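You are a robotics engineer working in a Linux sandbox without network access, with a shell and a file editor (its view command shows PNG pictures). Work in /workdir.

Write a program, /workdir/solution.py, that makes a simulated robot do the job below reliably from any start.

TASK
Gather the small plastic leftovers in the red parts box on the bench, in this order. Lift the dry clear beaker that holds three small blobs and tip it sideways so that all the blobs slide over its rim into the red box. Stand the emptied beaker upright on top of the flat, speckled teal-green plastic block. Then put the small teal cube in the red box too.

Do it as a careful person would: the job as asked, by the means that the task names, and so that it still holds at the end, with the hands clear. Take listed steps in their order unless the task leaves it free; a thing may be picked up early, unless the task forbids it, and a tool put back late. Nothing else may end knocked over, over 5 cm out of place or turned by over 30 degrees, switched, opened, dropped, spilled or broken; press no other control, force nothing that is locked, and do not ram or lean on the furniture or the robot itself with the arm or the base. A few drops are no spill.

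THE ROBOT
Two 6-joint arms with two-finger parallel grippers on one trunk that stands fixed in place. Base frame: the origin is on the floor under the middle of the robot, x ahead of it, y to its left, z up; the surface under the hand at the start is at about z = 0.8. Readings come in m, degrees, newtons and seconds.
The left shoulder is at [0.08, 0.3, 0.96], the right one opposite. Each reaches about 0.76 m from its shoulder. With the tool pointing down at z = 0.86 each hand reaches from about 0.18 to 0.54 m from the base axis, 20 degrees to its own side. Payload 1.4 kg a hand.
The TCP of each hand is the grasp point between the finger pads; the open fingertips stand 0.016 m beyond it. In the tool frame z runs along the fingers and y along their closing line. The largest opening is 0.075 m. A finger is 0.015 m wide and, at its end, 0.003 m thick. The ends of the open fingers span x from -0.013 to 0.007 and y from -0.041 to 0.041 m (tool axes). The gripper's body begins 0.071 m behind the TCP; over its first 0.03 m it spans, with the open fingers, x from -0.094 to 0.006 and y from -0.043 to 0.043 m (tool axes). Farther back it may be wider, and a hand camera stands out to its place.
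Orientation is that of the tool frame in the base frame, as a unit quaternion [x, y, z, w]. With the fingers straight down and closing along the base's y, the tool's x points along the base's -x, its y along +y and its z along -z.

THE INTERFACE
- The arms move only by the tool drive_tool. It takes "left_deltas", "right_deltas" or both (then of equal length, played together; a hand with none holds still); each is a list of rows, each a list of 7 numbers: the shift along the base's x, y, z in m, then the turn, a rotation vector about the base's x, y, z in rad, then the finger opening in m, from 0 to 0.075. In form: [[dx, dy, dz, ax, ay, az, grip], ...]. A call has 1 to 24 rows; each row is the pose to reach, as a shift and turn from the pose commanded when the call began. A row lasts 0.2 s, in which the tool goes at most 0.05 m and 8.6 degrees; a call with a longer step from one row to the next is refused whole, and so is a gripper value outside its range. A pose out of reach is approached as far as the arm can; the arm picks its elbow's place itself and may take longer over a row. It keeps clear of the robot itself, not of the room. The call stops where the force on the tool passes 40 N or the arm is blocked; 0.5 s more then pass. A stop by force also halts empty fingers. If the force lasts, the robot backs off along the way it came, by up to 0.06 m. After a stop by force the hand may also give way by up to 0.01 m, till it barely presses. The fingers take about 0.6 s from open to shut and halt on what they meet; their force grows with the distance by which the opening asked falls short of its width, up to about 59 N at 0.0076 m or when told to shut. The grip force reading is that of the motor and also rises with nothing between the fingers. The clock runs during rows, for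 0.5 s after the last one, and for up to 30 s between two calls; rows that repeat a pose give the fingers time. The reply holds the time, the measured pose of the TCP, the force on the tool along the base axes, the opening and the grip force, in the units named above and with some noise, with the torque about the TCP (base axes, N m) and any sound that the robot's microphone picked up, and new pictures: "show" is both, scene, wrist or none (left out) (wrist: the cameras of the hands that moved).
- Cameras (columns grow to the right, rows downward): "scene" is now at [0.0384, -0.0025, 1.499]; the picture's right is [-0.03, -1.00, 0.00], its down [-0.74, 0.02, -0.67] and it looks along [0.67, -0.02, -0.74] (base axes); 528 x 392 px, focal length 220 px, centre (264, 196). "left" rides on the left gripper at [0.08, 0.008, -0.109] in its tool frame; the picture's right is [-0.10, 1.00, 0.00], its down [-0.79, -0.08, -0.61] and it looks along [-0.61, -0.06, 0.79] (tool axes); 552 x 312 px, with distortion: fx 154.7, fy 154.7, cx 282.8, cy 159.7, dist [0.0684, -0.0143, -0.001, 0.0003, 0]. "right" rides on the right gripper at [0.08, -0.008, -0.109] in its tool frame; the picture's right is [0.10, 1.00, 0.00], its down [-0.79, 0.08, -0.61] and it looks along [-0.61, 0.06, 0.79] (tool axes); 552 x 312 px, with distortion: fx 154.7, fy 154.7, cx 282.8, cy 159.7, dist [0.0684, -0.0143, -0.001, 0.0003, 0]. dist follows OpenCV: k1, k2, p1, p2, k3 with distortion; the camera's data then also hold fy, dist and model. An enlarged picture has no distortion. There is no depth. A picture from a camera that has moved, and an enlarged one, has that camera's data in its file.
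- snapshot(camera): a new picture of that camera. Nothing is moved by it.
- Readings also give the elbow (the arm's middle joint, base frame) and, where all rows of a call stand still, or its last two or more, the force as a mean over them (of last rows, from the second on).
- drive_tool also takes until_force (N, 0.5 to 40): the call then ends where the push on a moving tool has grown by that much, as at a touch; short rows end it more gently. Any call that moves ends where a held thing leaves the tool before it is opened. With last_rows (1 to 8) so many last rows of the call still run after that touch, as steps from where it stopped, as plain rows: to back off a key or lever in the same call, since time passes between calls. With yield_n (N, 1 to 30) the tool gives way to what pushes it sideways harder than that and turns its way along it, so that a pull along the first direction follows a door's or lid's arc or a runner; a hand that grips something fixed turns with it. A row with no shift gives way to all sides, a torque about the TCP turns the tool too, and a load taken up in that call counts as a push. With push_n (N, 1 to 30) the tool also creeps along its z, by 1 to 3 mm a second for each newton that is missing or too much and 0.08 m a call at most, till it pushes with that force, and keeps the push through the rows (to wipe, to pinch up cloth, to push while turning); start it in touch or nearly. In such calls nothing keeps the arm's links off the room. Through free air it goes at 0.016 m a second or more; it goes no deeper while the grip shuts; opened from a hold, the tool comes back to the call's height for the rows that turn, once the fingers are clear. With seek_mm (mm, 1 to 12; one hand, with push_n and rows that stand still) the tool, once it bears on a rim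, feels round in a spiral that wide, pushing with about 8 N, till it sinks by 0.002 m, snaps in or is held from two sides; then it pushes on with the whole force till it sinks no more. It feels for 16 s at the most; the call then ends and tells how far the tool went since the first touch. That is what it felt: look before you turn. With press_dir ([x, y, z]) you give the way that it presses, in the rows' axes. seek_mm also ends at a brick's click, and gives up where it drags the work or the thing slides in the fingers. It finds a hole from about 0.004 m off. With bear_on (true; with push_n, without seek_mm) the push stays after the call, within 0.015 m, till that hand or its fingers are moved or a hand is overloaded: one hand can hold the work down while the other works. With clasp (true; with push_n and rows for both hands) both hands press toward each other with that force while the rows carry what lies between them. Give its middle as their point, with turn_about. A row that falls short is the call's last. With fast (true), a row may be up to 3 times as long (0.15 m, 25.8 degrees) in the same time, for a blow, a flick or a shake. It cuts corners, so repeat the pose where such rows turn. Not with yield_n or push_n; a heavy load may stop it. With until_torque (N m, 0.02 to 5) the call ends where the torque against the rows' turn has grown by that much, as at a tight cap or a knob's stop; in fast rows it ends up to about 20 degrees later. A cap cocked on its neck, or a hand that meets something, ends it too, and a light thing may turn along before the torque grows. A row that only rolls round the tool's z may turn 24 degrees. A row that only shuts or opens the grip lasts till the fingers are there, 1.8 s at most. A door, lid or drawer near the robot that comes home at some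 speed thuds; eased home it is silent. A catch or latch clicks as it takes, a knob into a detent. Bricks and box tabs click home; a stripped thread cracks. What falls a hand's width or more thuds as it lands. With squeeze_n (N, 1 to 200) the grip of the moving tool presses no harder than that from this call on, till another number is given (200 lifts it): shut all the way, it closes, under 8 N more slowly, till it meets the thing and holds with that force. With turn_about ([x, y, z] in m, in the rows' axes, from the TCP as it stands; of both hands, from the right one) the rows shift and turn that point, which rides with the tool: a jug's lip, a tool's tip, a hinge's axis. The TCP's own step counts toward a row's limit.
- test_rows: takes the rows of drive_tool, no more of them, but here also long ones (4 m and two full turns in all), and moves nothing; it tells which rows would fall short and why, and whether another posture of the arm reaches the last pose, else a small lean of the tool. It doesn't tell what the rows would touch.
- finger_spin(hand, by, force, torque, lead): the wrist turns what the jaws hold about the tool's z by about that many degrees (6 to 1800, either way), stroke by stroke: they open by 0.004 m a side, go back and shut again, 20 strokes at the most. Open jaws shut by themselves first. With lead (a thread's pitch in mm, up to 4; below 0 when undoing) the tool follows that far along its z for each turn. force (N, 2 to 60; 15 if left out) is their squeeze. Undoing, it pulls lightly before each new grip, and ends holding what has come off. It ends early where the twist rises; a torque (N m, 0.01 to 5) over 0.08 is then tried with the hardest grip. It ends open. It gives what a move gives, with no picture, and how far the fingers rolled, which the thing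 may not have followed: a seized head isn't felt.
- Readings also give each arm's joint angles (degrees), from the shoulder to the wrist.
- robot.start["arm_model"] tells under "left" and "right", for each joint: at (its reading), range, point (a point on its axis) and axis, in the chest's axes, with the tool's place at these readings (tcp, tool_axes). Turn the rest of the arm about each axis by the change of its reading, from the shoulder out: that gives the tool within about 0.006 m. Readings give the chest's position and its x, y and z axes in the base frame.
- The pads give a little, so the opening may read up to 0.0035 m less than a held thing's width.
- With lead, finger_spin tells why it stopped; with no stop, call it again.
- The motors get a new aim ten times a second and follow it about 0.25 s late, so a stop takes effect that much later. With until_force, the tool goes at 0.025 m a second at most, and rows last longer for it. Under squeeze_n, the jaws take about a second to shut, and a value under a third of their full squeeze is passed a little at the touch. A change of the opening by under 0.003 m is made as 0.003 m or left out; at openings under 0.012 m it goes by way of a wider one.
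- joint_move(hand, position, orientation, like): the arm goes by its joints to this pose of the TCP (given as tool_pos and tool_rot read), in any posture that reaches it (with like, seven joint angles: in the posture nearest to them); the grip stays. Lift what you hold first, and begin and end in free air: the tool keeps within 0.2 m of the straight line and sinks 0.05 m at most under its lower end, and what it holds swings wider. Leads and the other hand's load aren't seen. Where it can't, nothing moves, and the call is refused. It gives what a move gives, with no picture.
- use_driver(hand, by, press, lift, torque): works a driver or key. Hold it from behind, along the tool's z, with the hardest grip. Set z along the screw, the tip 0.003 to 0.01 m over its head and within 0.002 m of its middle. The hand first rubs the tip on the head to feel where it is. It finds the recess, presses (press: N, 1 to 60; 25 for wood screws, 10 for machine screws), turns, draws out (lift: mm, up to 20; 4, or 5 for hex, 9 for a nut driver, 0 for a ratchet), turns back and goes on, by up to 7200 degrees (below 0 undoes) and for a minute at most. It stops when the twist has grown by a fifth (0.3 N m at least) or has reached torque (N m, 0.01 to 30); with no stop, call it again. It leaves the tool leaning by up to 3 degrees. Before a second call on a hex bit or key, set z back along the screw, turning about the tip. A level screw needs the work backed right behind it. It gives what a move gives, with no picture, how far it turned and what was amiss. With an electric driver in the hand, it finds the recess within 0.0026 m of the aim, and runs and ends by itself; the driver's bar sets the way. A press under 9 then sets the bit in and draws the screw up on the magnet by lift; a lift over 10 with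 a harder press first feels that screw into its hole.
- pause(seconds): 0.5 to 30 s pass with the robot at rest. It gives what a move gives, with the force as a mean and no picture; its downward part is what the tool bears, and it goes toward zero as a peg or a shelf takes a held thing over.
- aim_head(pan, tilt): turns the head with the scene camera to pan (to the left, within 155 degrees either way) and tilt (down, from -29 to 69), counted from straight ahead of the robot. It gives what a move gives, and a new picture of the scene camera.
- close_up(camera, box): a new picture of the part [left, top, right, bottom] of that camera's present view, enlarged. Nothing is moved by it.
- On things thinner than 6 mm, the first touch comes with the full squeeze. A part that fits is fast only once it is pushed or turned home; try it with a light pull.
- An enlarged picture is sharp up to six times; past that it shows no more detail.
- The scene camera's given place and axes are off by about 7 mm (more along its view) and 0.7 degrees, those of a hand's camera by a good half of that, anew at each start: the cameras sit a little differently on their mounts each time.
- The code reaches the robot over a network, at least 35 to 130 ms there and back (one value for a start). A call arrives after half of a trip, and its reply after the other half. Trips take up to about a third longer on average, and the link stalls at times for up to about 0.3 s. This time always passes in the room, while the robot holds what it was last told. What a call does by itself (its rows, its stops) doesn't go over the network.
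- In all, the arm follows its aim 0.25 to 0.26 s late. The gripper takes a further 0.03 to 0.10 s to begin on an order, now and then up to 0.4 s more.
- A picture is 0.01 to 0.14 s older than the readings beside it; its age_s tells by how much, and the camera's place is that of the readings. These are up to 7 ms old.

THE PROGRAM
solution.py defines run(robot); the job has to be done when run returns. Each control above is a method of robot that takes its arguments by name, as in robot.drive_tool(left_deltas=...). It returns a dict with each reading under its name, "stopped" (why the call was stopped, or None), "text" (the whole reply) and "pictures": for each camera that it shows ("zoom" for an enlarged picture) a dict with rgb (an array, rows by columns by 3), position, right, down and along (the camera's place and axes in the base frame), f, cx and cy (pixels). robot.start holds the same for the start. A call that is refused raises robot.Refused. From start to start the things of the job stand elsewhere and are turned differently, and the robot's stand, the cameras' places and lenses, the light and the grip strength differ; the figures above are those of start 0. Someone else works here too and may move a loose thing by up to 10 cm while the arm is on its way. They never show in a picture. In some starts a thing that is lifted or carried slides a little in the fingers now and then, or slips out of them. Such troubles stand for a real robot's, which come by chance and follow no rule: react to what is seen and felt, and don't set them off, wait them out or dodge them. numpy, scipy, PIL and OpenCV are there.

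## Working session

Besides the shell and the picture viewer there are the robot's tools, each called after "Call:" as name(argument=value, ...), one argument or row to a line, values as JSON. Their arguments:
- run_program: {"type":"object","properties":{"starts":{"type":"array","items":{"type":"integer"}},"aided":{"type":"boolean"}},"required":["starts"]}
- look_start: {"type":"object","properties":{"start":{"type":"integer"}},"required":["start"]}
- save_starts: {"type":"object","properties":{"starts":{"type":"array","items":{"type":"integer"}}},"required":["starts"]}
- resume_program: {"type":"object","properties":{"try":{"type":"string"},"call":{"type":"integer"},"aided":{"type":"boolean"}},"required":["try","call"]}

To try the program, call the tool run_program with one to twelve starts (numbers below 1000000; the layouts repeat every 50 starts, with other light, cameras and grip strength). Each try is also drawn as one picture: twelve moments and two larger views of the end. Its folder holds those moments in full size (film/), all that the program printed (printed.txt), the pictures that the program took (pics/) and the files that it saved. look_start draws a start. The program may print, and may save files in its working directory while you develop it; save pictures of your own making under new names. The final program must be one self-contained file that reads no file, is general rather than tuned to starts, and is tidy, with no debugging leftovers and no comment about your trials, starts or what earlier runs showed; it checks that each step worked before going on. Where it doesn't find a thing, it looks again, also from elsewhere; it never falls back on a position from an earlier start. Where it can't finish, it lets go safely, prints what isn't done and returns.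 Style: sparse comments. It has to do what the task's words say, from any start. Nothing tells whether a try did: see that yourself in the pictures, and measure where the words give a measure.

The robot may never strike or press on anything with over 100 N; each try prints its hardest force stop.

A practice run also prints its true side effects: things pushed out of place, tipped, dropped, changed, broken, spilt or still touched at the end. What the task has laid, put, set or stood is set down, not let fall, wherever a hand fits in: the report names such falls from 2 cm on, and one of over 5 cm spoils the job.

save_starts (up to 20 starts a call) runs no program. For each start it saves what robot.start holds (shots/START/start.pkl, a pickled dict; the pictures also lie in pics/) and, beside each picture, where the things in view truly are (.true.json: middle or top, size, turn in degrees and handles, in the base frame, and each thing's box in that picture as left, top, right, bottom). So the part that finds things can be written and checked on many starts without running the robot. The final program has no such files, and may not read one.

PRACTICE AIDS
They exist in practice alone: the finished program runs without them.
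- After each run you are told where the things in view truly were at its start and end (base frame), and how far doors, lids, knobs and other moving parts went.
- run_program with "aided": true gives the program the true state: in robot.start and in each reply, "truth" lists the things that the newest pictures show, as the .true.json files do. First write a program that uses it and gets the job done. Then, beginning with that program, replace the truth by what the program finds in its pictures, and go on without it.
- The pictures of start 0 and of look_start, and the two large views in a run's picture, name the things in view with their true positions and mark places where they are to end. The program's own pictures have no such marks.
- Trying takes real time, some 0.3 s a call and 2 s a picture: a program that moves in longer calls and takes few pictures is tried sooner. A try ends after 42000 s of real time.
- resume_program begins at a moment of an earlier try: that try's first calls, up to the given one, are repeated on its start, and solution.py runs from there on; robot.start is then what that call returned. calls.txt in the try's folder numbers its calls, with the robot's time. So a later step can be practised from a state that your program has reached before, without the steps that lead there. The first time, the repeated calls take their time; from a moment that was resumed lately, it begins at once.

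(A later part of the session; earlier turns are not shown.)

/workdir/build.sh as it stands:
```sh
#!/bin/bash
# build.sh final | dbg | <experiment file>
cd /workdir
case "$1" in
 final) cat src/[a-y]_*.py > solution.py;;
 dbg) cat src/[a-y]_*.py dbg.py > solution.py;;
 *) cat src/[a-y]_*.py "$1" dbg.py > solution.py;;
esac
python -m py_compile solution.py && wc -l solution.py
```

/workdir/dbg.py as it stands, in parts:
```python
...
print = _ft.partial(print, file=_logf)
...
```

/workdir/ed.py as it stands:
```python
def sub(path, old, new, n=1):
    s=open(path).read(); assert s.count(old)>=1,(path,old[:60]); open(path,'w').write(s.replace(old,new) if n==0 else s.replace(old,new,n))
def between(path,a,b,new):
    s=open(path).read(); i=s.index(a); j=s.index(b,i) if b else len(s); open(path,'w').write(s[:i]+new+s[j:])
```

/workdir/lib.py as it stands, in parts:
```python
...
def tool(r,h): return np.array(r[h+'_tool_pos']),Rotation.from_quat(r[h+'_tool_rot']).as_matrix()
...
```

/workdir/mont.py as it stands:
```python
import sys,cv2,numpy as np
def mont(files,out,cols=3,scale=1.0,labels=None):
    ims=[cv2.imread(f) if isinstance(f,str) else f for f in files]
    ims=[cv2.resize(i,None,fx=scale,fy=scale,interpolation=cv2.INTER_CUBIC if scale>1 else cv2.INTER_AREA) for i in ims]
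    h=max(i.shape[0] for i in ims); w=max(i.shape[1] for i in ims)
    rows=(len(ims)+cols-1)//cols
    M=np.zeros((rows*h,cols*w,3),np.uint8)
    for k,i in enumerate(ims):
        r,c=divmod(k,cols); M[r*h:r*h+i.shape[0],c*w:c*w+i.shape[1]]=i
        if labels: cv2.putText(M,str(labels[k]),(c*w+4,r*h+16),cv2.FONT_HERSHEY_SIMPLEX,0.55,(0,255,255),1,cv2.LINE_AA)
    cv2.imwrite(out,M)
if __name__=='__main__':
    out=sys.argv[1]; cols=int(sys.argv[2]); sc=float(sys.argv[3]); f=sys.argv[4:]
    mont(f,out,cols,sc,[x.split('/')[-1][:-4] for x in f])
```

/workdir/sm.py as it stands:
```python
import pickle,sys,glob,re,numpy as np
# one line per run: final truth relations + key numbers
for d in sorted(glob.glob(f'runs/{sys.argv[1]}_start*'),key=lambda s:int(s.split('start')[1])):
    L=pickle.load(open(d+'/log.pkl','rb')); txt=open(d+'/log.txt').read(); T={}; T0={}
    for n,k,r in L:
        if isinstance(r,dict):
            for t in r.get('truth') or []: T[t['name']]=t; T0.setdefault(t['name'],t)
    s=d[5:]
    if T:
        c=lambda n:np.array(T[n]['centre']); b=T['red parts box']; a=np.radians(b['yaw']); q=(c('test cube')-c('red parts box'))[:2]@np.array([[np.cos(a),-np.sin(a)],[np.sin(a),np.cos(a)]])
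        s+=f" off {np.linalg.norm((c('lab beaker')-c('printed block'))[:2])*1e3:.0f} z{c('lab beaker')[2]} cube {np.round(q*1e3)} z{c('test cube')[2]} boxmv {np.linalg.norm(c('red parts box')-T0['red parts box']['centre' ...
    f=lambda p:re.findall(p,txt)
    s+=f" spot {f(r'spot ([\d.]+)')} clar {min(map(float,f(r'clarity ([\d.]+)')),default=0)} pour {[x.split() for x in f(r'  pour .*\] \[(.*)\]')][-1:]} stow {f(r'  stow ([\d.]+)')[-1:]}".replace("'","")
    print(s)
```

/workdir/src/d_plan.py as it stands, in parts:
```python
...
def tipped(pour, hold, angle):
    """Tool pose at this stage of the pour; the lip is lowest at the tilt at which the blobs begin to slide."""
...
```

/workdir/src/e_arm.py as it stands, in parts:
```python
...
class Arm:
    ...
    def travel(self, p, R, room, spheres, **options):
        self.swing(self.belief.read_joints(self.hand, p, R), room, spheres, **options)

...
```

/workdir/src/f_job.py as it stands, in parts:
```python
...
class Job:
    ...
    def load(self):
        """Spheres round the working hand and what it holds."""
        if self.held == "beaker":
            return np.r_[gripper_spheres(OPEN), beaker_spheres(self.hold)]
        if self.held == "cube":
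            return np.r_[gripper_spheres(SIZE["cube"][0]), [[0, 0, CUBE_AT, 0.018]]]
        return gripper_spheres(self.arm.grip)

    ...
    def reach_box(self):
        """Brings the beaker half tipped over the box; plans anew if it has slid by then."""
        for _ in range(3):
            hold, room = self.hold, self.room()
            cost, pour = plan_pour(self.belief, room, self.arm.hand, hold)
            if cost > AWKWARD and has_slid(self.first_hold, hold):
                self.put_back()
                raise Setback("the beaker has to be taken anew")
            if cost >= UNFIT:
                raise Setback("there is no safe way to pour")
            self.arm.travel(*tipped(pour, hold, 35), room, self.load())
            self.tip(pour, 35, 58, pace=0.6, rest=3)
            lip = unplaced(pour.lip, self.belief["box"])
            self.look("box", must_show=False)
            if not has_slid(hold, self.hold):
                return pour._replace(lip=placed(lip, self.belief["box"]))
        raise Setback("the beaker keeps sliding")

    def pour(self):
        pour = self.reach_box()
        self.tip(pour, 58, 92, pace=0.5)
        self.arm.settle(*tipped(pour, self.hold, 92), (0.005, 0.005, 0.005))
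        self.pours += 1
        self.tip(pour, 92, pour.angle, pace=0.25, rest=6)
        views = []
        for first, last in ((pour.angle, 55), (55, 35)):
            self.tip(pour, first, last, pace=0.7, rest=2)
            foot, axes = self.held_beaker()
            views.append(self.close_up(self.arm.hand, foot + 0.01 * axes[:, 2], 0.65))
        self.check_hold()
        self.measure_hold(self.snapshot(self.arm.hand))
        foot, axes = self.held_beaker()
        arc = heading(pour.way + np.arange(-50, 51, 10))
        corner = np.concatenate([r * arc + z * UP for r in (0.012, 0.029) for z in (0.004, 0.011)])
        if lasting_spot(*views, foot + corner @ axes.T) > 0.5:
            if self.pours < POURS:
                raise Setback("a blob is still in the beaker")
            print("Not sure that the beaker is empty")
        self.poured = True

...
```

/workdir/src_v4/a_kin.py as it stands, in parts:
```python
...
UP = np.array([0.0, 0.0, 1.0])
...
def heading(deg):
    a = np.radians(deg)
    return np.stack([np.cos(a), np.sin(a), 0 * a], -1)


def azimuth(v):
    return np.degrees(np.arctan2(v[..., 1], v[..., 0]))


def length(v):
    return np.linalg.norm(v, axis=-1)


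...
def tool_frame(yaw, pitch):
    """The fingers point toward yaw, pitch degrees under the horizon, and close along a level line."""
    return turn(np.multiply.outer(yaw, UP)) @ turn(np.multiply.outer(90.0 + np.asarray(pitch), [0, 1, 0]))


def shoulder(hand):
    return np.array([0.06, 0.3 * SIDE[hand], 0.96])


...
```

Call:
run_program(
  starts=[78,60,18,25,14,2,82,27],
  aided=true,
)

```text
start 78: the program ran to its end; ended at 171 s after 98 calls; force stops 0; side effects: none; picture: runs/028_start78/film.png
truly, at the start (base frame, m): lab beaker middle [0.71, 0.012, 0.847], turned -115.0 degrees; red parts box middle [0.671, -0.186, 0.83], turned -13.0 degrees; printed block middle [0.476, 0.074, 0.811], turned 117.0 degrees; test cube middle [0.439, -0.139, 0.812], turned 112.0 degrees; laptop lid middle [0.554, -0.486, 0.813], turned to -0.0 degrees (shut 0.0, open 125.0); laptop middle [0.554, -0.486, 0.805], turned -90.0 degrees; cable comb middle [0.69, -0.191, 0.811], turned 12.0 degrees; printed bracket middle [0.665, -0.123, 0.821], turned 37.0 degrees; sponge middle [0.66, 0.13, 0.816]; used print sheet middle [0.718, 0.325, 0.801], turned -90.0 degrees; printed pot middle [0.755, 0.49, 0.822], turned -90.0 degrees
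truly, at the end (base frame, m): lab beaker middle [0.475, 0.07, 0.869], turned -100.0 degrees; red parts box middle [0.671, -0.186, 0.83], turned -13.0 degrees; printed block middle [0.476, 0.074, 0.811], turned 117.0 degrees; test cube middle [0.717, -0.141, 0.815], turned 100.0 degrees; laptop lid middle [0.554, -0.486, 0.813], turned to -0.0 degrees (shut 0.0, open 125.0); laptop middle [0.554, -0.486, 0.805], turned -90.0 degrees
truly, parts that move: laptop lid turns from 0 (shut) to 125 (open) degrees: -0 at the start, -0 to -0 on the way, -0 at the end; pliers handle turns from 0 (shut) to 28 (open) degrees: 0 at the start, 0 to 0 on the way, 0 at the end
Setback: the cube is not where it was

start 60: the program ran to its end; ended at 360 s after 195 calls; force stops 0; side effects: beaker tipped; beaker was dropped, not set down; picture: runs/028_start60/film.png
truly, at the start (base frame, m): lab beaker middle [0.703, 0.119, 0.847], turned -152.0 degrees; red parts box middle [0.673, -0.088, 0.83], turned -47.0 degrees; printed block middle [0.447, 0.085, 0.811], turned -33.0 degrees; test cube middle [0.345, 0.028, 0.812], turned -69.0 degrees; laptop lid middle [0.554, -0.386, 0.813], turned to -0.0 degrees (shut 0.0, open 125.0); laptop middle [0.554, -0.386, 0.805], turned -90.0 degrees; sponge middle [0.66, 0.23, 0.816]; printed bracket middle [0.615, -0.114, 0.821], turned -47.0 degrees; used print sheet middle [0.718, 0.425, 0.801], turned -90.0 degrees; cable comb middle [0.687, -0.103, 0.811], turned -22.0 degrees; printed bracket middle [0.703, -0.032, 0.821], turned 3.0 degrees
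truly, at the end (base frame, m): lab beaker middle [0.59, 0.118, 0.834], turned -138.0 degrees; red parts box middle [0.673, -0.089, 0.83], turned -47.0 degrees; purge blob middle [0.466, 0.179, 0.802], turned -174.0 degrees; purge blob middle [0.513, 0.25, 0.802], turned 163.0 degrees; printed block middle [0.447, 0.085, 0.811], turned -33.0 degrees; test cube middle [0.345, 0.028, 0.812], turned -69.0 degrees; laptop lid middle [0.554, -0.386, 0.813], turned to -0.0 degrees (shut 0.0, open 125.0); laptop middle [0.554, -0.386, 0.805], turned -90.0 degrees
truly, parts that move: laptop lid turns from 0 (shut) to 125 (open) degrees: -0 at the start, -0 to -0 on the way, -0 at the end; pliers handle turns from 0 (shut) to 28 (open) degrees: 0 at the start, 0 to 0 on the way, 0 at the end
Setback: the left arm did not finish its move (stopped in row 6 (left hand): the held thing left the tool; the commanded pose is now the measured one) | Setback: cannot find the beaker | Setback: cannot find the beaker | Setback: cannot find the beaker | Setback: cannot find the beaker | Setback: cannot find the beaker | Setback: cannot find the beaker | Setback: cannot find the beaker | Setback:

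start 18: the program ran to its end; ended at 176 s after 101 calls; force stops 0; side effects: none; picture: runs/028_start18/film.png
truly, at the start (base frame, m): lab beaker middle [0.653, -0.02, 0.847], turned 5.0 degrees; red parts box middle [0.643, -0.21, 0.83], turned -179.0 degrees; printed block middle [0.489, 0.156, 0.811], turned -100.0 degrees; test cube middle [0.341, -0.174, 0.812], turned 35.0 degrees; laptop lid middle [0.504, -0.486, 0.813], turned to -0.0 degrees (shut 0.0, open 125.0); laptop middle [0.504, -0.486, 0.805], turned -90.0 degrees; cable comb middle [0.623, -0.21, 0.811], turned -154.0 degrees; sponge middle [0.61, 0.13, 0.816]; printed bracket middle [0.664, -0.27, 0.821], turned -129.0 degrees; used print sheet middle [0.668, 0.325, 0.801], turned -90.0 degrees; printed bracket middle [0.662, -0.15, 0.821], turned -179.0 degrees; printed pot middle [0.705, 0.49, 0.822], turned -90.0 degrees; sanding block middle [0.61, 0.665, 0.815], turned 0.0 degrees; printed gear middle [0.778, 0.485, 0.81], turned -90.0 degrees; glue stick middle [0.81, 0.15, 0.848], turned -90.0 degrees
truly, at the end (base frame, m): lab beaker middle [0.495, 0.155, 0.869], turned 31.0 degrees; red parts box middle [0.644, -0.21, 0.83], turned -179.0 degrees; printed block middle [0.489, 0.156, 0.811], turned -100.0 degrees; test cube middle [0.692, -0.208, 0.815], turned 0.0 degrees; laptop lid middle [0.504, -0.486, 0.813], turned to -0.0 degrees (shut 0.0, open 125.0); laptop middle [0.504, -0.486, 0.805], turned -90.0 degrees; cable comb middle [0.623, -0.209, 0.811], turned -152.0 degrees
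truly, parts that move: laptop lid turns from 0 (shut) to 125 (open) degrees: -0 at the start, -0 to -0 on the way, -0 at the end; pliers handle turns from 0 (shut) to 28 (open) degrees: 0 at the start, 0 to 0 on the way, 0 at the end
Setback: the cube is not where it was

start 25: the program ran to its end; ended at 163 s after 87 calls; force stops 0; side effects: none; picture: runs/028_start25/film.png
truly, at the start (base frame, m): lab beaker middle [0.634, 0.062, 0.847], turned 68.0 degrees; red parts box middle [0.646, -0.155, 0.83], turned 1.0 degrees; printed block middle [0.357, 0.23, 0.811], turned 108.0 degrees; test cube middle [0.511, -0.133, 0.812], turned -89.0 degrees; laptop lid middle [0.504, -0.436, 0.813], turned to -0.0 degrees (shut 0.0, open 125.0); laptop middle [0.504, -0.436, 0.805], turned -90.0 degrees; printed bracket middle [0.627, -0.215, 0.821], turned 1.0 degrees; sponge middle [0.61, 0.18, 0.816]; used print sheet middle [0.668, 0.375, 0.801], turned -90.0 degrees; printed bracket middle [0.625, -0.095, 0.821], turned 51.0 degrees; cable comb middle [0.666, -0.155, 0.811], turned 26.0 degrees; printed pot middle [0.705, 0.54, 0.822], turned -90.0 degrees; glue stick middle [0.81, 0.2, 0.848], turned -90.0 degrees
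truly, at the end (base frame, m): lab beaker middle [0.354, 0.226, 0.869], turned 97.0 degrees; red parts box middle [0.647, -0.155, 0.83], turned 2.0 degrees; printed block middle [0.357, 0.23, 0.811], turned 108.0 degrees; test cube middle [0.685, -0.204, 0.815], turned -106.0 degrees; laptop lid middle [0.504, -0.436, 0.813], turned to -0.0 degrees (shut 0.0, open 125.0); laptop middle [0.504, -0.436, 0.805], turned -90.0 degrees; printed bracket middle [0.629, -0.216, 0.821], turned 2.0 degrees; used print sheet middle [0.668, 0.375, 0.801], turned -90.0 degrees
truly, parts that move: laptop lid turns from 0 (shut) to 125 (open) degrees: -0 at the start, -0 to -0 on the way, -0 at the end; pliers handle turns from 0 (shut) to 28 (open) degrees: 0 at the start, 0 to 0 on the way, 0 at the end

start 14: the program ran to its end; ended at 166 s after 85 calls; force stops 0; side effects: none; picture: runs/028_start14/film.png
truly, at the start (base frame, m): lab beaker middle [0.464, -0.016, 0.847], turned -11.0 degrees; red parts box middle [0.475, -0.178, 0.83], turned 81.0 degrees; printed block middle [0.436, 0.206, 0.811], turned 88.0 degrees; test cube middle [0.373, 0.022, 0.812], turned -170.0 degrees; printed bracket middle [0.413, -0.188, 0.821], turned 131.0 degrees; laptop lid middle [0.454, -0.436, 0.813], turned to -0.0 degrees (shut 0.0, open 125.0); laptop middle [0.454, -0.436, 0.805], turned -90.0 degrees; printed bracket middle [0.531, -0.207, 0.821], turned 81.0 degrees; cable comb middle [0.478, -0.158, 0.811], turned 106.0 degrees; sponge middle [0.56, 0.18, 0.816]; used print sheet middle [0.618, 0.375, 0.801], turned -90.0 degrees; printed pot middle [0.655, 0.54, 0.822], turned -90.0 degrees; glue stick middle [0.76, 0.2, 0.848], turned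 -90.0 degrees; beaker of water middle [0.8, 0.285, 0.847], turned -90.0 degrees; printed gear middle [0.728, 0.535, 0.81], turned -90.0 degrees; sanding block middle [0.56, 0.715, 0.815], turned 0.0 degrees
truly, at the end (base frame, m): lab beaker middle [0.435, 0.207, 0.869], turned 10.0 degrees; red parts box middle [0.475, -0.178, 0.83], turned 81.0 degrees; purge blob middle [0.429, -0.113, 0.805], turned -31.0 degrees; printed block middle [0.436, 0.206, 0.811], turned 88.0 degrees; test cube middle [0.466, -0.216, 0.815], turned -105.0 degrees; laptop lid middle [0.454, -0.436, 0.813], turned to -0.0 degrees (shut 0.0, open 125.0); laptop middle [0.454, -0.436, 0.805], turned -90.0 degrees; printed bracket middle [0.413, -0.188, 0.821], turned 131.0 degrees; printed bracket middle [0.531, -0.207, 0.821], turned 81.0 degrees; used print sheet middle [0.618, 0.375, 0.801], turned -90.0 degrees; cable comb middle [0.478, -0.158, 0.811], turned 107.0 degrees; sponge middle [0.56, 0.18, 0.816]; printed pot middle [0.655, 0.54, 0.822], turned -90.0 degrees
truly, parts that move: laptop lid turns from 0 (shut) to 125 (open) degrees: -0 at the start, -0 to -0 on the way, -0 at the end; pliers handle turns from 0 (shut) to 28 (open) degrees: 0 at the start, 0 to 0 on the way, 0 at the end

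start 2: the program ran to its end; ended at 163 s after 88 calls; force stops 0; side effects: none; picture: runs/028_start2/film.png
truly, at the start (base frame, m): lab beaker middle [0.598, 0.044, 0.847], turned -53.0 degrees; red parts box middle [0.527, -0.136, 0.83], turned 172.0 degrees; printed block middle [0.413, 0.133, 0.811], turned -18.0 degrees; test cube middle [0.327, -0.119, 0.812], turned -131.0 degrees; laptop lid middle [0.504, -0.436, 0.813], turned to -0.0 degrees (shut 0.0, open 125.0); laptop middle [0.504, -0.436, 0.805], turned -90.0 degrees; printed bracket middle [0.539, -0.198, 0.821], turned -138.0 degrees; cable comb middle [0.507, -0.133, 0.811], turned -163.0 degrees; sponge middle [0.61, 0.18, 0.816]; printed bracket middle [0.555, -0.079, 0.821], turned 172.0 degrees; used print sheet middle [0.668, 0.375, 0.801], turned -90.0 degrees; glue stick middle [0.81, 0.2, 0.848], turned -90.0 degrees
truly, at the end (base frame, m): lab beaker middle [0.416, 0.139, 0.869], turned 1.0 degrees; red parts box middle [0.527, -0.136, 0.83], turned 172.0 degrees; purge blob middle [0.559, -0.11, 0.805], turned -66.0 degrees; printed block middle [0.413, 0.133, 0.811], turned -18.0 degrees; test cube middle [0.577, -0.139, 0.819], turned -166.0 degrees; laptop lid middle [0.504, -0.436, 0.813], turned to -0.0 degrees (shut 0.0, open 125.0); laptop middle [0.504, -0.436, 0.805], turned -90.0 degrees; printed bracket middle [0.538, -0.2, 0.821], turned -137.0 degrees; cable comb middle [0.507, -0.133, 0.811], turned -163.0 degrees
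truly, parts that move: laptop lid turns from 0 (shut) to 125 (open) degrees: -0 at the start, -0 to -0 on the way, -0 at the end; pliers handle turns from 0 (shut) to 28 (open) degrees: 0 at the start, 0 to 0 on the way, 0 at the end

start 82: the program ran to its end; ended at 163 s after 92 calls; force stops 0; side effects: none; picture: runs/028_start82/film.png
truly, at the start (base frame, m): lab beaker middle [0.637, 0.048, 0.847], turned 73.0 degrees; red parts box middle [0.741, -0.144, 0.83], turned 59.0 degrees; printed block middle [0.365, 0.016, 0.811], turned 88.0 degrees; test cube middle [0.545, -0.145, 0.812], turned 148.0 degrees; laptop lid middle [0.554, -0.436, 0.813], turned to -0.0 degrees (shut 0.0, open 125.0); laptop middle [0.554, -0.436, 0.805], turned -90.0 degrees; sponge middle [0.66, 0.18, 0.816]; printed bracket middle [0.679, -0.131, 0.821], turned 109.0 degrees; used print sheet middle [0.718, 0.375, 0.801], turned -90.0 degrees; printed bracket middle [0.782, -0.192, 0.821], turned 59.0 degrees; cable comb middle [0.751, -0.127, 0.811], turned 84.0 degrees; printed pot middle [0.755, 0.54, 0.822], turned -90.0 degrees
truly, at the end (base frame, m): lab beaker middle [0.362, 0.012, 0.869], turned 88.0 degrees; red parts box middle [0.739, -0.149, 0.83], turned 62.0 degrees; printed block middle [0.365, 0.016, 0.811], turned 88.0 degrees; test cube middle [0.71, -0.143, 0.818], turned 125.0 degrees; laptop lid middle [0.554, -0.436, 0.813], turned to -0.0 degrees (shut 0.0, open 125.0); laptop middle [0.554, -0.436, 0.805], turned -90.0 degrees
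truly, parts that move: laptop lid turns from 0 (shut) to 125 (open) degrees: -0 at the start, -0 to -0 on the way, -0 at the end; pliers handle turns from 0 (shut) to 28 (open) degrees: 0 at the start, 0 to 0 on the way, 0 at the end

start 27: the program ran to its end; ended at 158 s after 85 calls; force stops 0; side effects: none; picture: runs/028_start27/film.png
truly, at the start (base frame, m): lab beaker middle [0.574, 0.059, 0.847], turned -50.0 degrees; red parts box middle [0.462, -0.119, 0.83], turned 89.0 degrees; printed block middle [0.326, 0.188, 0.811], turned -64.0 degrees; test cube middle [0.328, 0.017, 0.812], turned -128.0 degrees; laptop lid middle [0.454, -0.436, 0.813], turned to -0.0 degrees (shut 0.0, open 125.0); laptop middle [0.454, -0.436, 0.805], turned -90.0 degrees; printed bracket middle [0.402, -0.138, 0.821], turned 140.0 degrees; printed bracket middle [0.522, -0.14, 0.821], turned 89.0 degrees; sponge middle [0.56, 0.18, 0.816]; cable comb middle [0.462, -0.099, 0.811], turned 114.0 degrees; used print sheet middle [0.618, 0.375, 0.801], turned -90.0 degrees; printed pot middle [0.655, 0.54, 0.822], turned -90.0 degrees; glue stick middle [0.76, 0.2, 0.848], turned -90.0 degrees; beaker of water middle [0.8, 0.285, 0.847], turned -90.0 degrees; printed gear middle [0.728, 0.535, 0.81], turned -90.0 degrees
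truly, at the end (base frame, m): lab beaker middle [0.322, 0.187, 0.869], turned 9.0 degrees; red parts box middle [0.462, -0.119, 0.83], turned 90.0 degrees; purge blob middle [0.541, -0.078, 0.805], turned 5.0 degrees; printed block middle [0.326, 0.188, 0.811], turned -64.0 degrees; test cube middle [0.459, -0.155, 0.815], turned -96.0 degrees; laptop lid middle [0.454, -0.436, 0.813], turned to -0.0 degrees (shut 0.0, open 125.0); laptop middle [0.454, -0.436, 0.805], turned -90.0 degrees; printed bracket middle [0.402, -0.138, 0.821], turned 140.0 degrees; used print sheet middle [0.618, 0.375, 0.801], turned -90.0 degrees; printed bracket middle [0.522, -0.14, 0.821], turned 90.0 degrees; sponge middle [0.56, 0.18, 0.816]; printed pot middle [0.655, 0.54, 0.822], turned -90.0 degrees; cable comb middle [0.462, -0.099, 0.811], turned 115.0 degrees
truly, parts that move: laptop lid turns from 0 (shut) to 125 (open) degrees: -0 at the start, -0 to -0 on the way, -0 at the end; pliers handle turns from 0 (shut) to 28 (open) degrees: 0 at the start, 0 to 0 on the way, 0 at the end
```

```bash
cd /workdir && python t36.py 028 | cut -c1-110; python sm.py 028 | cut -c1-140; grep -v "agree\|settled" runs/028_start60/log.txt | sed -n 22,40p | cut -c1-190; cat t30.py
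```

```text
028_14 w30 z0.07 (65,17 z9) (59,-47 z5) (114,67 z5)
028_18 w40 z0.09 (19,5 z9) (100,-19 z9) (92,10 z8)
028_2 w-30 z0.07 (46,3 z5) (79,-68 z8) (11,8 z5)
028_25 w-40 z0.08 (5,47 z5) (29,-18 z5)
028_27 w30 z0.07 (117,89 z5) (42,-46 z5) (67,79 z9)
028_60 w50 z0.08 (123,281 z2 OUT) (207,295 z2 OUT)
028_78 w40 z0.08 (97,2 z5) (125,-10 z9) (93,-31 z8)
028_82 w-50 z0.10 (42,40 z5) (39,9 z5) (25,60 z5) (46,6 z5) (51,32 z5)
24 24
028_start2 off 7 z0.869 cube [-50.  -4.] z0.819 boxmv 0 spot [0.14] clar 0.56 pour [[-41., -30., 130.]] stow [2.2]
028_start14 off 1 z0.869 cube [-39.   3.] z0.815 boxmv 0 spot [0.13] clar 0.55 pour [[77., 30., 130.]] stow [1.4]
028_start18 off 6 z0.869 cube [-48.  -1.] z0.815 boxmv 1 spot [0.04] clar 0.53 pour [[48., 40., 130.]] stow [3.0]
028_start25 off 5 z0.869 cube [ 36. -50.] z0.815 boxmv 1 spot [0.08] clar 0.51 pour [[-26., -40., 130.]] stow [3.6]
028_start27 off 4 z0.869 cube [-36.   3.] z0.815 boxmv 0 spot [0.07] clar 0.59 pour [[84., 30., 130.]] stow [1.4]
028_start60 off 147 z0.834 cube [-309. -160.] z0.812 boxmv 1 spot [] clar 0.64 pour [[-3., 50., 120.]] stow []
028_start78 off 4 z0.869 cube [35. 54.] z0.815 boxmv 0 spot [0.08] clar 0.44 pour [[50., 40., 130.]] stow [9.0]
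028_start82 off 5 z0.869 cube [-8. 28.] z0.818 boxmv 5 spot [0.07] clar 0.55 pour [[-17., -50., 120.]] stow [20.4]
#17 snapshot
#18 close_up
  glass [-1.5 -1.2  3.4] tilt 1.5 clarity 0.71
#19 t37.4 l n17 d[ 32.  -11.7 -17.7] p[0.6973, 0.1139, 0.8807] q[ 16  52  78 -19  90   3] F[-6.5, 2.0, 1.7] gap 0.075 0.1 
#20 t39.3 l n5 d[0. 0. 0.] p[0.6968, 0.1139, 0.8799] q[ 16  53  77 -19  90   3] F[-4.1, 1.7, 0.9] gap 0.0678 29.9 
#21 t41.1 l n6 d[ -0.3   0.1 105.7] p[0.6917, 0.1157, 0.9551] q[16 46 70 -2 90  3] F[-0.3, -0.3, -2.5] gap 0.0678 29.7 
#22 snapshot
  glass [ 0.3 -0.   1.7] tilt 3.3 clarity 0.64
  hold [-2.3  0.  69.3] 21.9
== pour
  pour 15.6 [0.048 0.072 0.083] [ -3.  50. 120.]
#23 t44.1 l n10 d[-171.  -253.9   17.6] p[0.6208, -0.0128, 1.0046] q[29 44 58 19 98 26] F[-3.5, 1.6, -2.3] gap 0.0441 0.0 stopped in row 6 (left hand): the held thing left the tool; the comm
Setback: the left arm did not finish its move (stopped in row 6 (left hand): the held thing left the tool; the commanded pose is now the measured one)
#24 pause
#25 t49.5 l n16 d[-297.1  435.7   66.5] p[0.3275, 0.4252, 1.0711] q[-25 -10  95  65  90   0] F[3.6, 0.2, 1.5] gap 0.0 38.6 
#26 t51.6 l n5 d[0. 0. 0.] p[0.3271, 0.4248, 1.0707] q[-25 -10  95  65  90   0] F[1.4, 1.4, 0.1] gap 0.0748 0.0 
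#27 close_up
#28 aim_head
#29 close_up
from lib import *
for d in sorted(glob.glob('runs/'+sys.argv[1]+'_start*')):
    if not os.path.exists(d+'/log.pkl'): continue
    L=pickle.load(open(d+'/log.pkl','rb'))
    for i,(n,k,r) in enumerate(L):
        if isinstance(r,dict) and n=='drive_tool' and 'left the tool' in (r.get('stopped') or ''):
            h='left' if 'left_deltas' in k else 'right'
            print(d,i,r['stopped'][:30],len(k[h+'_deltas']),[l for l in r['text'].split('\n') if 'sound' in l.lower() or 'thud' in l.lower()])
            for j in range(i-2,i+3):
                rr=L[j][2]
                if not isinstance(rr,dict) or h+'_tool_pos' not in rr: continue
                p,R=tool(rr,h)
                for t in rr.get('truth') or []:
                    if t['name']==('lab beaker' if L[i-1][2].get(h+'_finger_gap',1)>.05 else 'test cube'): print('  ',j,L[j][0][:5],rr['time_s'],t['centre'],'tilt',t.get('tilt'),'tool',p,'pitch',round(np.degrees(np.arcsin(-R[2,2]))),'gap',rr[h+'_finger_gap'],rr[h+'_grasp_force'])
```

View /workdir/runs/028_start60/film.png

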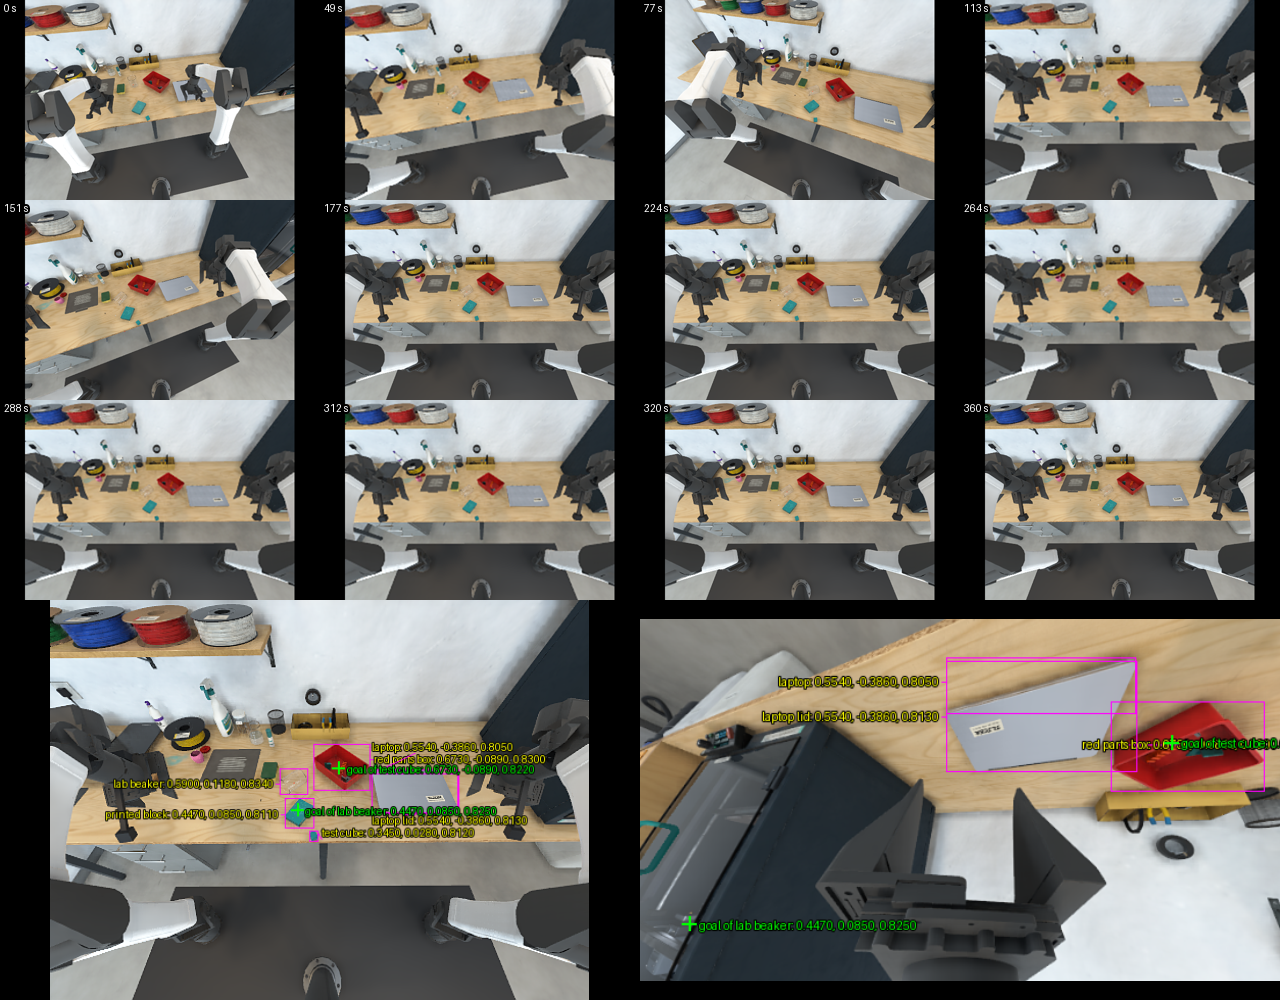

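```bash
cd /workdir && cat > t41.py <<'E'
from lib import *
import re
# when did the box / block / contents move?
for d in sorted(sum([glob.glob(f'runs/{a}_start*') for a in sys.argv[1:]],[])):
    L=pickle.load(open(d+'/log.pkl','rb')); ph={}; n=0; cur='start'
    for l in open(d+'/log.txt'):
        if l[0]=='#': ph[int(l.split()[0][1:])]=cur
        if l.startswith('=='): cur=l.split()[1]
    last={}; out=[]
    for i,(nm,k,r) in enumerate(L):
        if isinstance(r,dict):
            for t in r.get('truth') or []:
                if t['name'] in('red parts box','printed block'):
                    v=np.r_[t['centre'][:2],t['yaw']/1000]
                    if t['name'] in last and np.abs(v-last[t['name']]).max()>0.0015: out.append(f"{t['name'][-5:]} {ph.get(i)}#{i} {np.round((v-last[t['name']])*1e3).astype(int)}")
                    last[t['name']]=v
    if out: print(d[5:],*out)
E
python t41.py 021 022 025 028; grep -A14 "== pour" runs/028_start18/log.txt | grep -v "agree" | cut -c1-150
```

```text
021_start17 s box stow_cube#74 [   0    0 -360]
022_start82 s box stow_cube#81 [-6 -3  0]
028_start82 s box stow_cube#84 [-1 -5  3]
== pour
  pour 5.4 [ 0.016 -0.054  0.091] [ 48.  40. 130.]
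#24 t50.7 r n12 d[  -9.3 -316.9   20.5] p[0.6406, -0.3342, 0.9978] q[ -4  47  41  56  74 -57] F[-1.5, -0.1, -1.8] gap 0.0676 28.2 
#25 t53.2 r n10 d[ 10.8  12.  -27.5] p[0.6518, -0.3216, 0.9759] q[  4  49  45  50  97 -63] F[1.8, 0.6, 0.8] gap 0.0676 28.6 
#26 snapshot
  glass [-2.1 -0.   0.2] tilt 57.1 clarity 0.67
  hold [ 2.9  0.  59.7] 33.8
#27 t56.8 r n13 d[ 10.7  23.  -37.9] p[0.6637, -0.3009, 0.9343] q[ 14  59  47  38 132 -73] F[-2.9, -1.4, -1.0] gap 0.0676 29.1 
  settled [ 1.8 -0.4  1.2] side -2.2 [ 0.8 -0.5  0.1]
#28 t62.1 r n24 d[-9.4 21.4 43.2] p[0.6584, -0.2792, 0.9632] q[  19   63   57    8  161 -105] F[3.4, 0.9, -5.1] gap 0.0676 28.0 
#29 t65.7 r n15 d[-2.4  2.9  8. ] p[0.6561, -0.2777, 0.9746] q[  19   62   61   -6  164 -116] F[0.5, -0.5, -1.8] gap 0.0676 28.9 
#30 t70.5 r n21 d[  2.1 -55.    5.7] p[0.656, -0.3289, 0.977] q[  3  48  47  47  96 -64] F[5.9, 0.1, -1.5] gap 0.0676 28.8 
#31 close_up
#32 t72.5 r n7 d[-14.   -8.7  20. ] p[0.6402, -0.3387, 1.0011] q[ -4  45  44  54  75 -58] F[3.2, 0.1, -0.6] gap 0.0676 28.9 
```

```bash
cd /workdir && cat > t42.py <<'E'
from lib import *
for d in sorted(glob.glob('runs/0[0-9][0-9]_start*')):
    if not os.path.exists(d+'/log.pkl'): continue
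    if 'left the tool' not in open(d+'/log.txt').read() and 'slipped' not in open(d+'/log.txt').read(): continue
    L=pickle.load(open(d+'/log.pkl','rb')); held=None; last={}
    for i,(n,k,r) in enumerate(L):
        if not isinstance(r,dict): continue
        if n=='drive_tool':
            h='left' if 'left_deltas' in k else 'right'
            if 'squeeze_n' in k and r[h+'_finger_gap']>0.015: held=('lab beaker' if r[h+'_finger_gap']>.05 else 'test cube',i,k['squeeze_n'],r['time_s'],tool(r,h),dict(last)); continue
            if held and k[h+'_deltas'][-1][6]>0: held=None
            if held and r[h+'_finger_gap']<(0.06 if held[0]=='lab beaker' else 0.015):
                after=[t for _,_,rr in L[i+2:] if isinstance(rr,dict) for t in rr.get('truth') or [] if t['name']==held[0]]
                p,R=tool(r,h); p0,R0=held[4]; f=heading(azimuth(R0[:,2]))
                if after and held[0] in held[5]:
                    dd=np.array(after[0]['centre'])-held[5][held[0]]['centre']
                    print(d[5:],held[0][-6:],'F',held[2],'call+',i-held[1],'dt',round(r['time_s']-held[3],1),'up',round((p-p0)[2]*1e3),'moved',round(length((p-p0)[:2])*1e3),'land fwd/side',round(dd@f*1e3),round(dd@np.cross(UP,f)*1e3),'tilt',after[0].get('tilt'),'pitch',round(np.degrees(np.arcsin(-R0[2,2]))),(r['stopped'] or '')[:16],len(k[h+'_deltas']))
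                held=None
        for t in r.get('truth') or []: last[t['name']]=t
E
python t42.py
```

```text
Traceback (most recent call last):
  File "/workdir/t42.py", line 4, in <module>
    if 'left the tool' not in open(d+'/log.txt').read() and 'slipped' not in open(d+'/log.txt').read(): continue
                              ~~~~^^^^^^^^^^^^^^
FileNotFoundError: [Errno 2] No such file or directory: 'runs/004_start2/log.txt'
```

```bash
cd /workdir && sed -i "s/if not os.path.exists(d+'\/log.pkl'): continue/if not (os.path.exists(d+'\/log.pkl') and os.path.exists(d+'\/log.txt')): continue/" t42.py && python t42.py; ls runs | wc -l; ls runs | grep -c "^0\(0[5-9]\|1[0-4]\|2[1258]\)"
```

```text
012_start28 beaker F 30 call+ 1 dt 3.5 up 73 moved 28 land fwd/side -21 -1 tilt 0 pitch 28 stopped in row 9 10
012_start31 beaker F 30 call+ 3 dt 4.8 up 125 moved 108 land fwd/side -26 -55 tilt 0 pitch 21 stopped in row 5 9
014_start31 beaker F 30 call+ 1 dt 2.1 up 92 moved 1 land fwd/side -10 -10 tilt 0 pitch 22 stopped in row 7 7
014_start32 beaker F 30 call+ 1 dt 1.8 up 88 moved 1 land fwd/side 83 -68 tilt 89 pitch 24 stopped in row 6 6
021_start21 beaker F 30 call+ 1 dt 2.4 up 85 moved 23 land fwd/side -23 -3 tilt 0 pitch 31 stopped in row 8 8
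022_start29 beaker F 30 call+ 1 dt 2.4 up 90 moved 1 land fwd/side 18 -4 tilt 0 pitch 30 stopped in row 7 7
022_start35 beaker F 30 call+ 1 dt 2.6 up 86 moved 2 land fwd/side -9 -2 tilt 0 pitch 31 stopped in row 6 6
022_start39 beaker F 30 call+ 1 dt 1.9 up 86 moved 6 land fwd/side -15 -5 tilt 0 pitch 28 stopped in row 6 7
028_start60 beaker F 30 call+ 3 dt 4.8 up 125 moved 148 land fwd/side -108 -33 tilt 89 pitch 21 stopped in row 6 10
91
79
```

```bash
cd /workdir && python - <<'E'
from ed import *
sub('src/f_job.py','''        """Brings the beaker half tipped over the box; plans anew if it has slid by then."""''','''        """Carries the beaker upright to the box and tips it half way; plans anew if it has slid by then."""''')
sub('src/f_job.py','''            self.arm.travel(*tipped(pour, hold, 35), room, self.load())
''','''            p, R = tipped(pour, hold, 35)
            self.arm.travel(p, tool_frame(azimuth(p - shoulder(self.arm.hand)), hold.pitch), room, self.load(), pace=0.4)
            self.arm.travel(p, R, room, self.load(), pace=0.7)
''')
sub('src/f_job.py','pour.angle, pace=0.25, rest=6)','pour.angle, pace=0.16, rest=6)')
E
grep -A32 "== stow_cube" runs/028_start82/log.txt | grep -v "snapshot\|close_up" | cut -c1-170
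```

```text
== stow_cube
#67 t130.6 r n11 d[ 42.7 -31.8  65.5] p[0.5807, -0.1749, 0.9747] q[13 42 52 54 89  1] F[5.6, 1.8, 0.8] gap 0.0245 21.7 
  agree {'box': [0.85, 0.0, 73.0]} J [-0.1  0.   0.5  1.4  0.  -1.5] L [ 0.1 -0.   0.  -0.5  1.2  0.3]
  stow 20.4 [-0.011  0.026  0.048] [ 0.8   0.18 -0.57]
#69 t133.7 r n9 d[133.4  36.8 -42.7] p[0.7137, -0.1421, 0.947] q[14 57 45 21 91  2] F[-4.6, -0.9, -0.4] gap 0.0245 21.1 
  agree {'box': [0.97, 0.0, 77.0]} J [-0.2  0.1  0.5  1.4 -0.  -1.5] L [ 0.1 -0.  -0.  -0.2 -0.8  0. ]
#71 t136.1 r n8 d[ -3.4   5.6 -45.8] p[0.7132, -0.1362, 0.907] q[14 58 51 13 91  2] F[0.8, -0.4, 3.1] gap 0.0245 20.6 
  settled [ 0.5  0.2 -0. ] side 0.0 [ 0.1 -0.1  0. ]
#72 t138.1 r n7 d[ -0.   -1.3 -34.1] p[0.712, -0.136, 0.8666] q[14 61 55  8 91  2] F[-5.3, -1.7, 0.8] gap 0.0245 20.9 
#73 t139.5 r n4 d[ 2.  -0.9 12.7] p[0.7142, -0.1364, 0.8676] q[14 61 55  7 91  2] F[1.6, 0.7, -0.7] gap 0.0245 20.8 
  settled [ 1.2 -0.1 -5.4] side -0.4 [-0.2  0.  -0.2]
#74 t141.2 r n5 d[ -1.   -0.2 -18.6] p[0.7136, -0.1365, 0.8607] q[14 61 57  5 91  2] F[-5.3, -1.1, 0.1] gap 0.0245 20.7 
#75 t142.2 r n2 d[-0. -0. -4.] p[0.7134, -0.1364, 0.8591] q[14 61 57  5 91  2] F[-2.9, -0.4, 1.1] gap 0.0245 21.2 
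#76 t143.2 r n2 d[-0. -0. -4.] p[0.7143, -0.1365, 0.8573] q[14 61 57  5 91  2] F[-0.4, -0.4, 1.3] gap 0.0245 21.2 
#77 t144.2 r n2 d[-0. -0. -4.] p[0.7144, -0.1361, 0.8535] q[14 62 57  4 91  2] F[0.1, -0.1, 1.1] gap 0.0245 20.4 
#78 t145.2 r n2 d[-0. -0. -4.] p[0.7148, -0.1359, 0.8494] q[14 62 57  4 91  2] F[-0.8, -1.3, 1.6] gap 0.0245 20.6 
#79 t146.2 r n2 d[-0. -0. -4.] p[0.7143, -0.136, 0.8444] q[14 62 58  3 91  2] F[1.6, -0.6, 1.4] gap 0.0245 20.8 
#80 t147.2 r n2 d[-0. -0. -4.] p[0.7147, -0.1361, 0.842] q[14 63 58  2 91  2] F[-0.5, 0.7, 1.7] gap 0.0245 20.8 
#81 t148.2 r n2 d[-0. -0. -4.] p[0.7142, -0.1361, 0.8377] q[14 63 58  2 91  2] F[0.1, -0.4, 2.1] gap 0.0245 21.0 
#82 t149.2 r n2 d[-0. -0. -4.] p[0.7157, -0.1363, 0.8369] q[14 63 58  1 91  2] F[-2.4, -1.3, 2.0] gap 0.0245 21.4 
#83 t150.2 r n2 d[-0. -0. -4.] p[0.7171, -0.1354, 0.8366] q[14 64 58  0 91  2] F[-0.8, -0.4, 2.1] gap 0.0245 20.9 
#84 t152.1 r n5 d[0. 0. 0.] p[0.7167, -0.1351, 0.8352] q[14 64 58  0 91  2] F[-2.1, -0.7, 2.0] gap 0.0394 0.0 
#85 t155.1 r n12 d[  3.4   0.7 100.5] p[0.716, -0.1368, 0.9062] q[14 60 48 16 91  2] F[0.8, 0.3, -2.2] gap 0.0394 0.0 
#87 t156.9 r n5 d[-22.3  -5.4  82.1] p[0.6953, -0.1406, 0.9892] q[14 53 41 30 91  2] F[0.4, 0.2, -2.5] gap 0.0394 0.0 
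#88 t160.9 r n17 d[-372.2 -281.8   73. ] p[0.3275, -0.4247, 1.0763] q[-25 -10  94  66  90   0] F[3.9, 0.5, 2.9] gap 0.0394 0.1 
#89 t162.8 r n5 d[0. 0. 0.] p[0.325, -0.4236, 1.0753] q[-25 -11  95  66  90   0] F[1.8, -1.0, 1.3] gap 0.0751 0.2 
  survey {'box': [0.734, -0.151, 62.031], 'block': [0.359, 0.014, 88.185], 'beaker': [0.356, 0.012, 273.0]} 0.022 True
```

```bash
cd /workdir && ./build.sh dbg
```

```text
1528 solution.py
```

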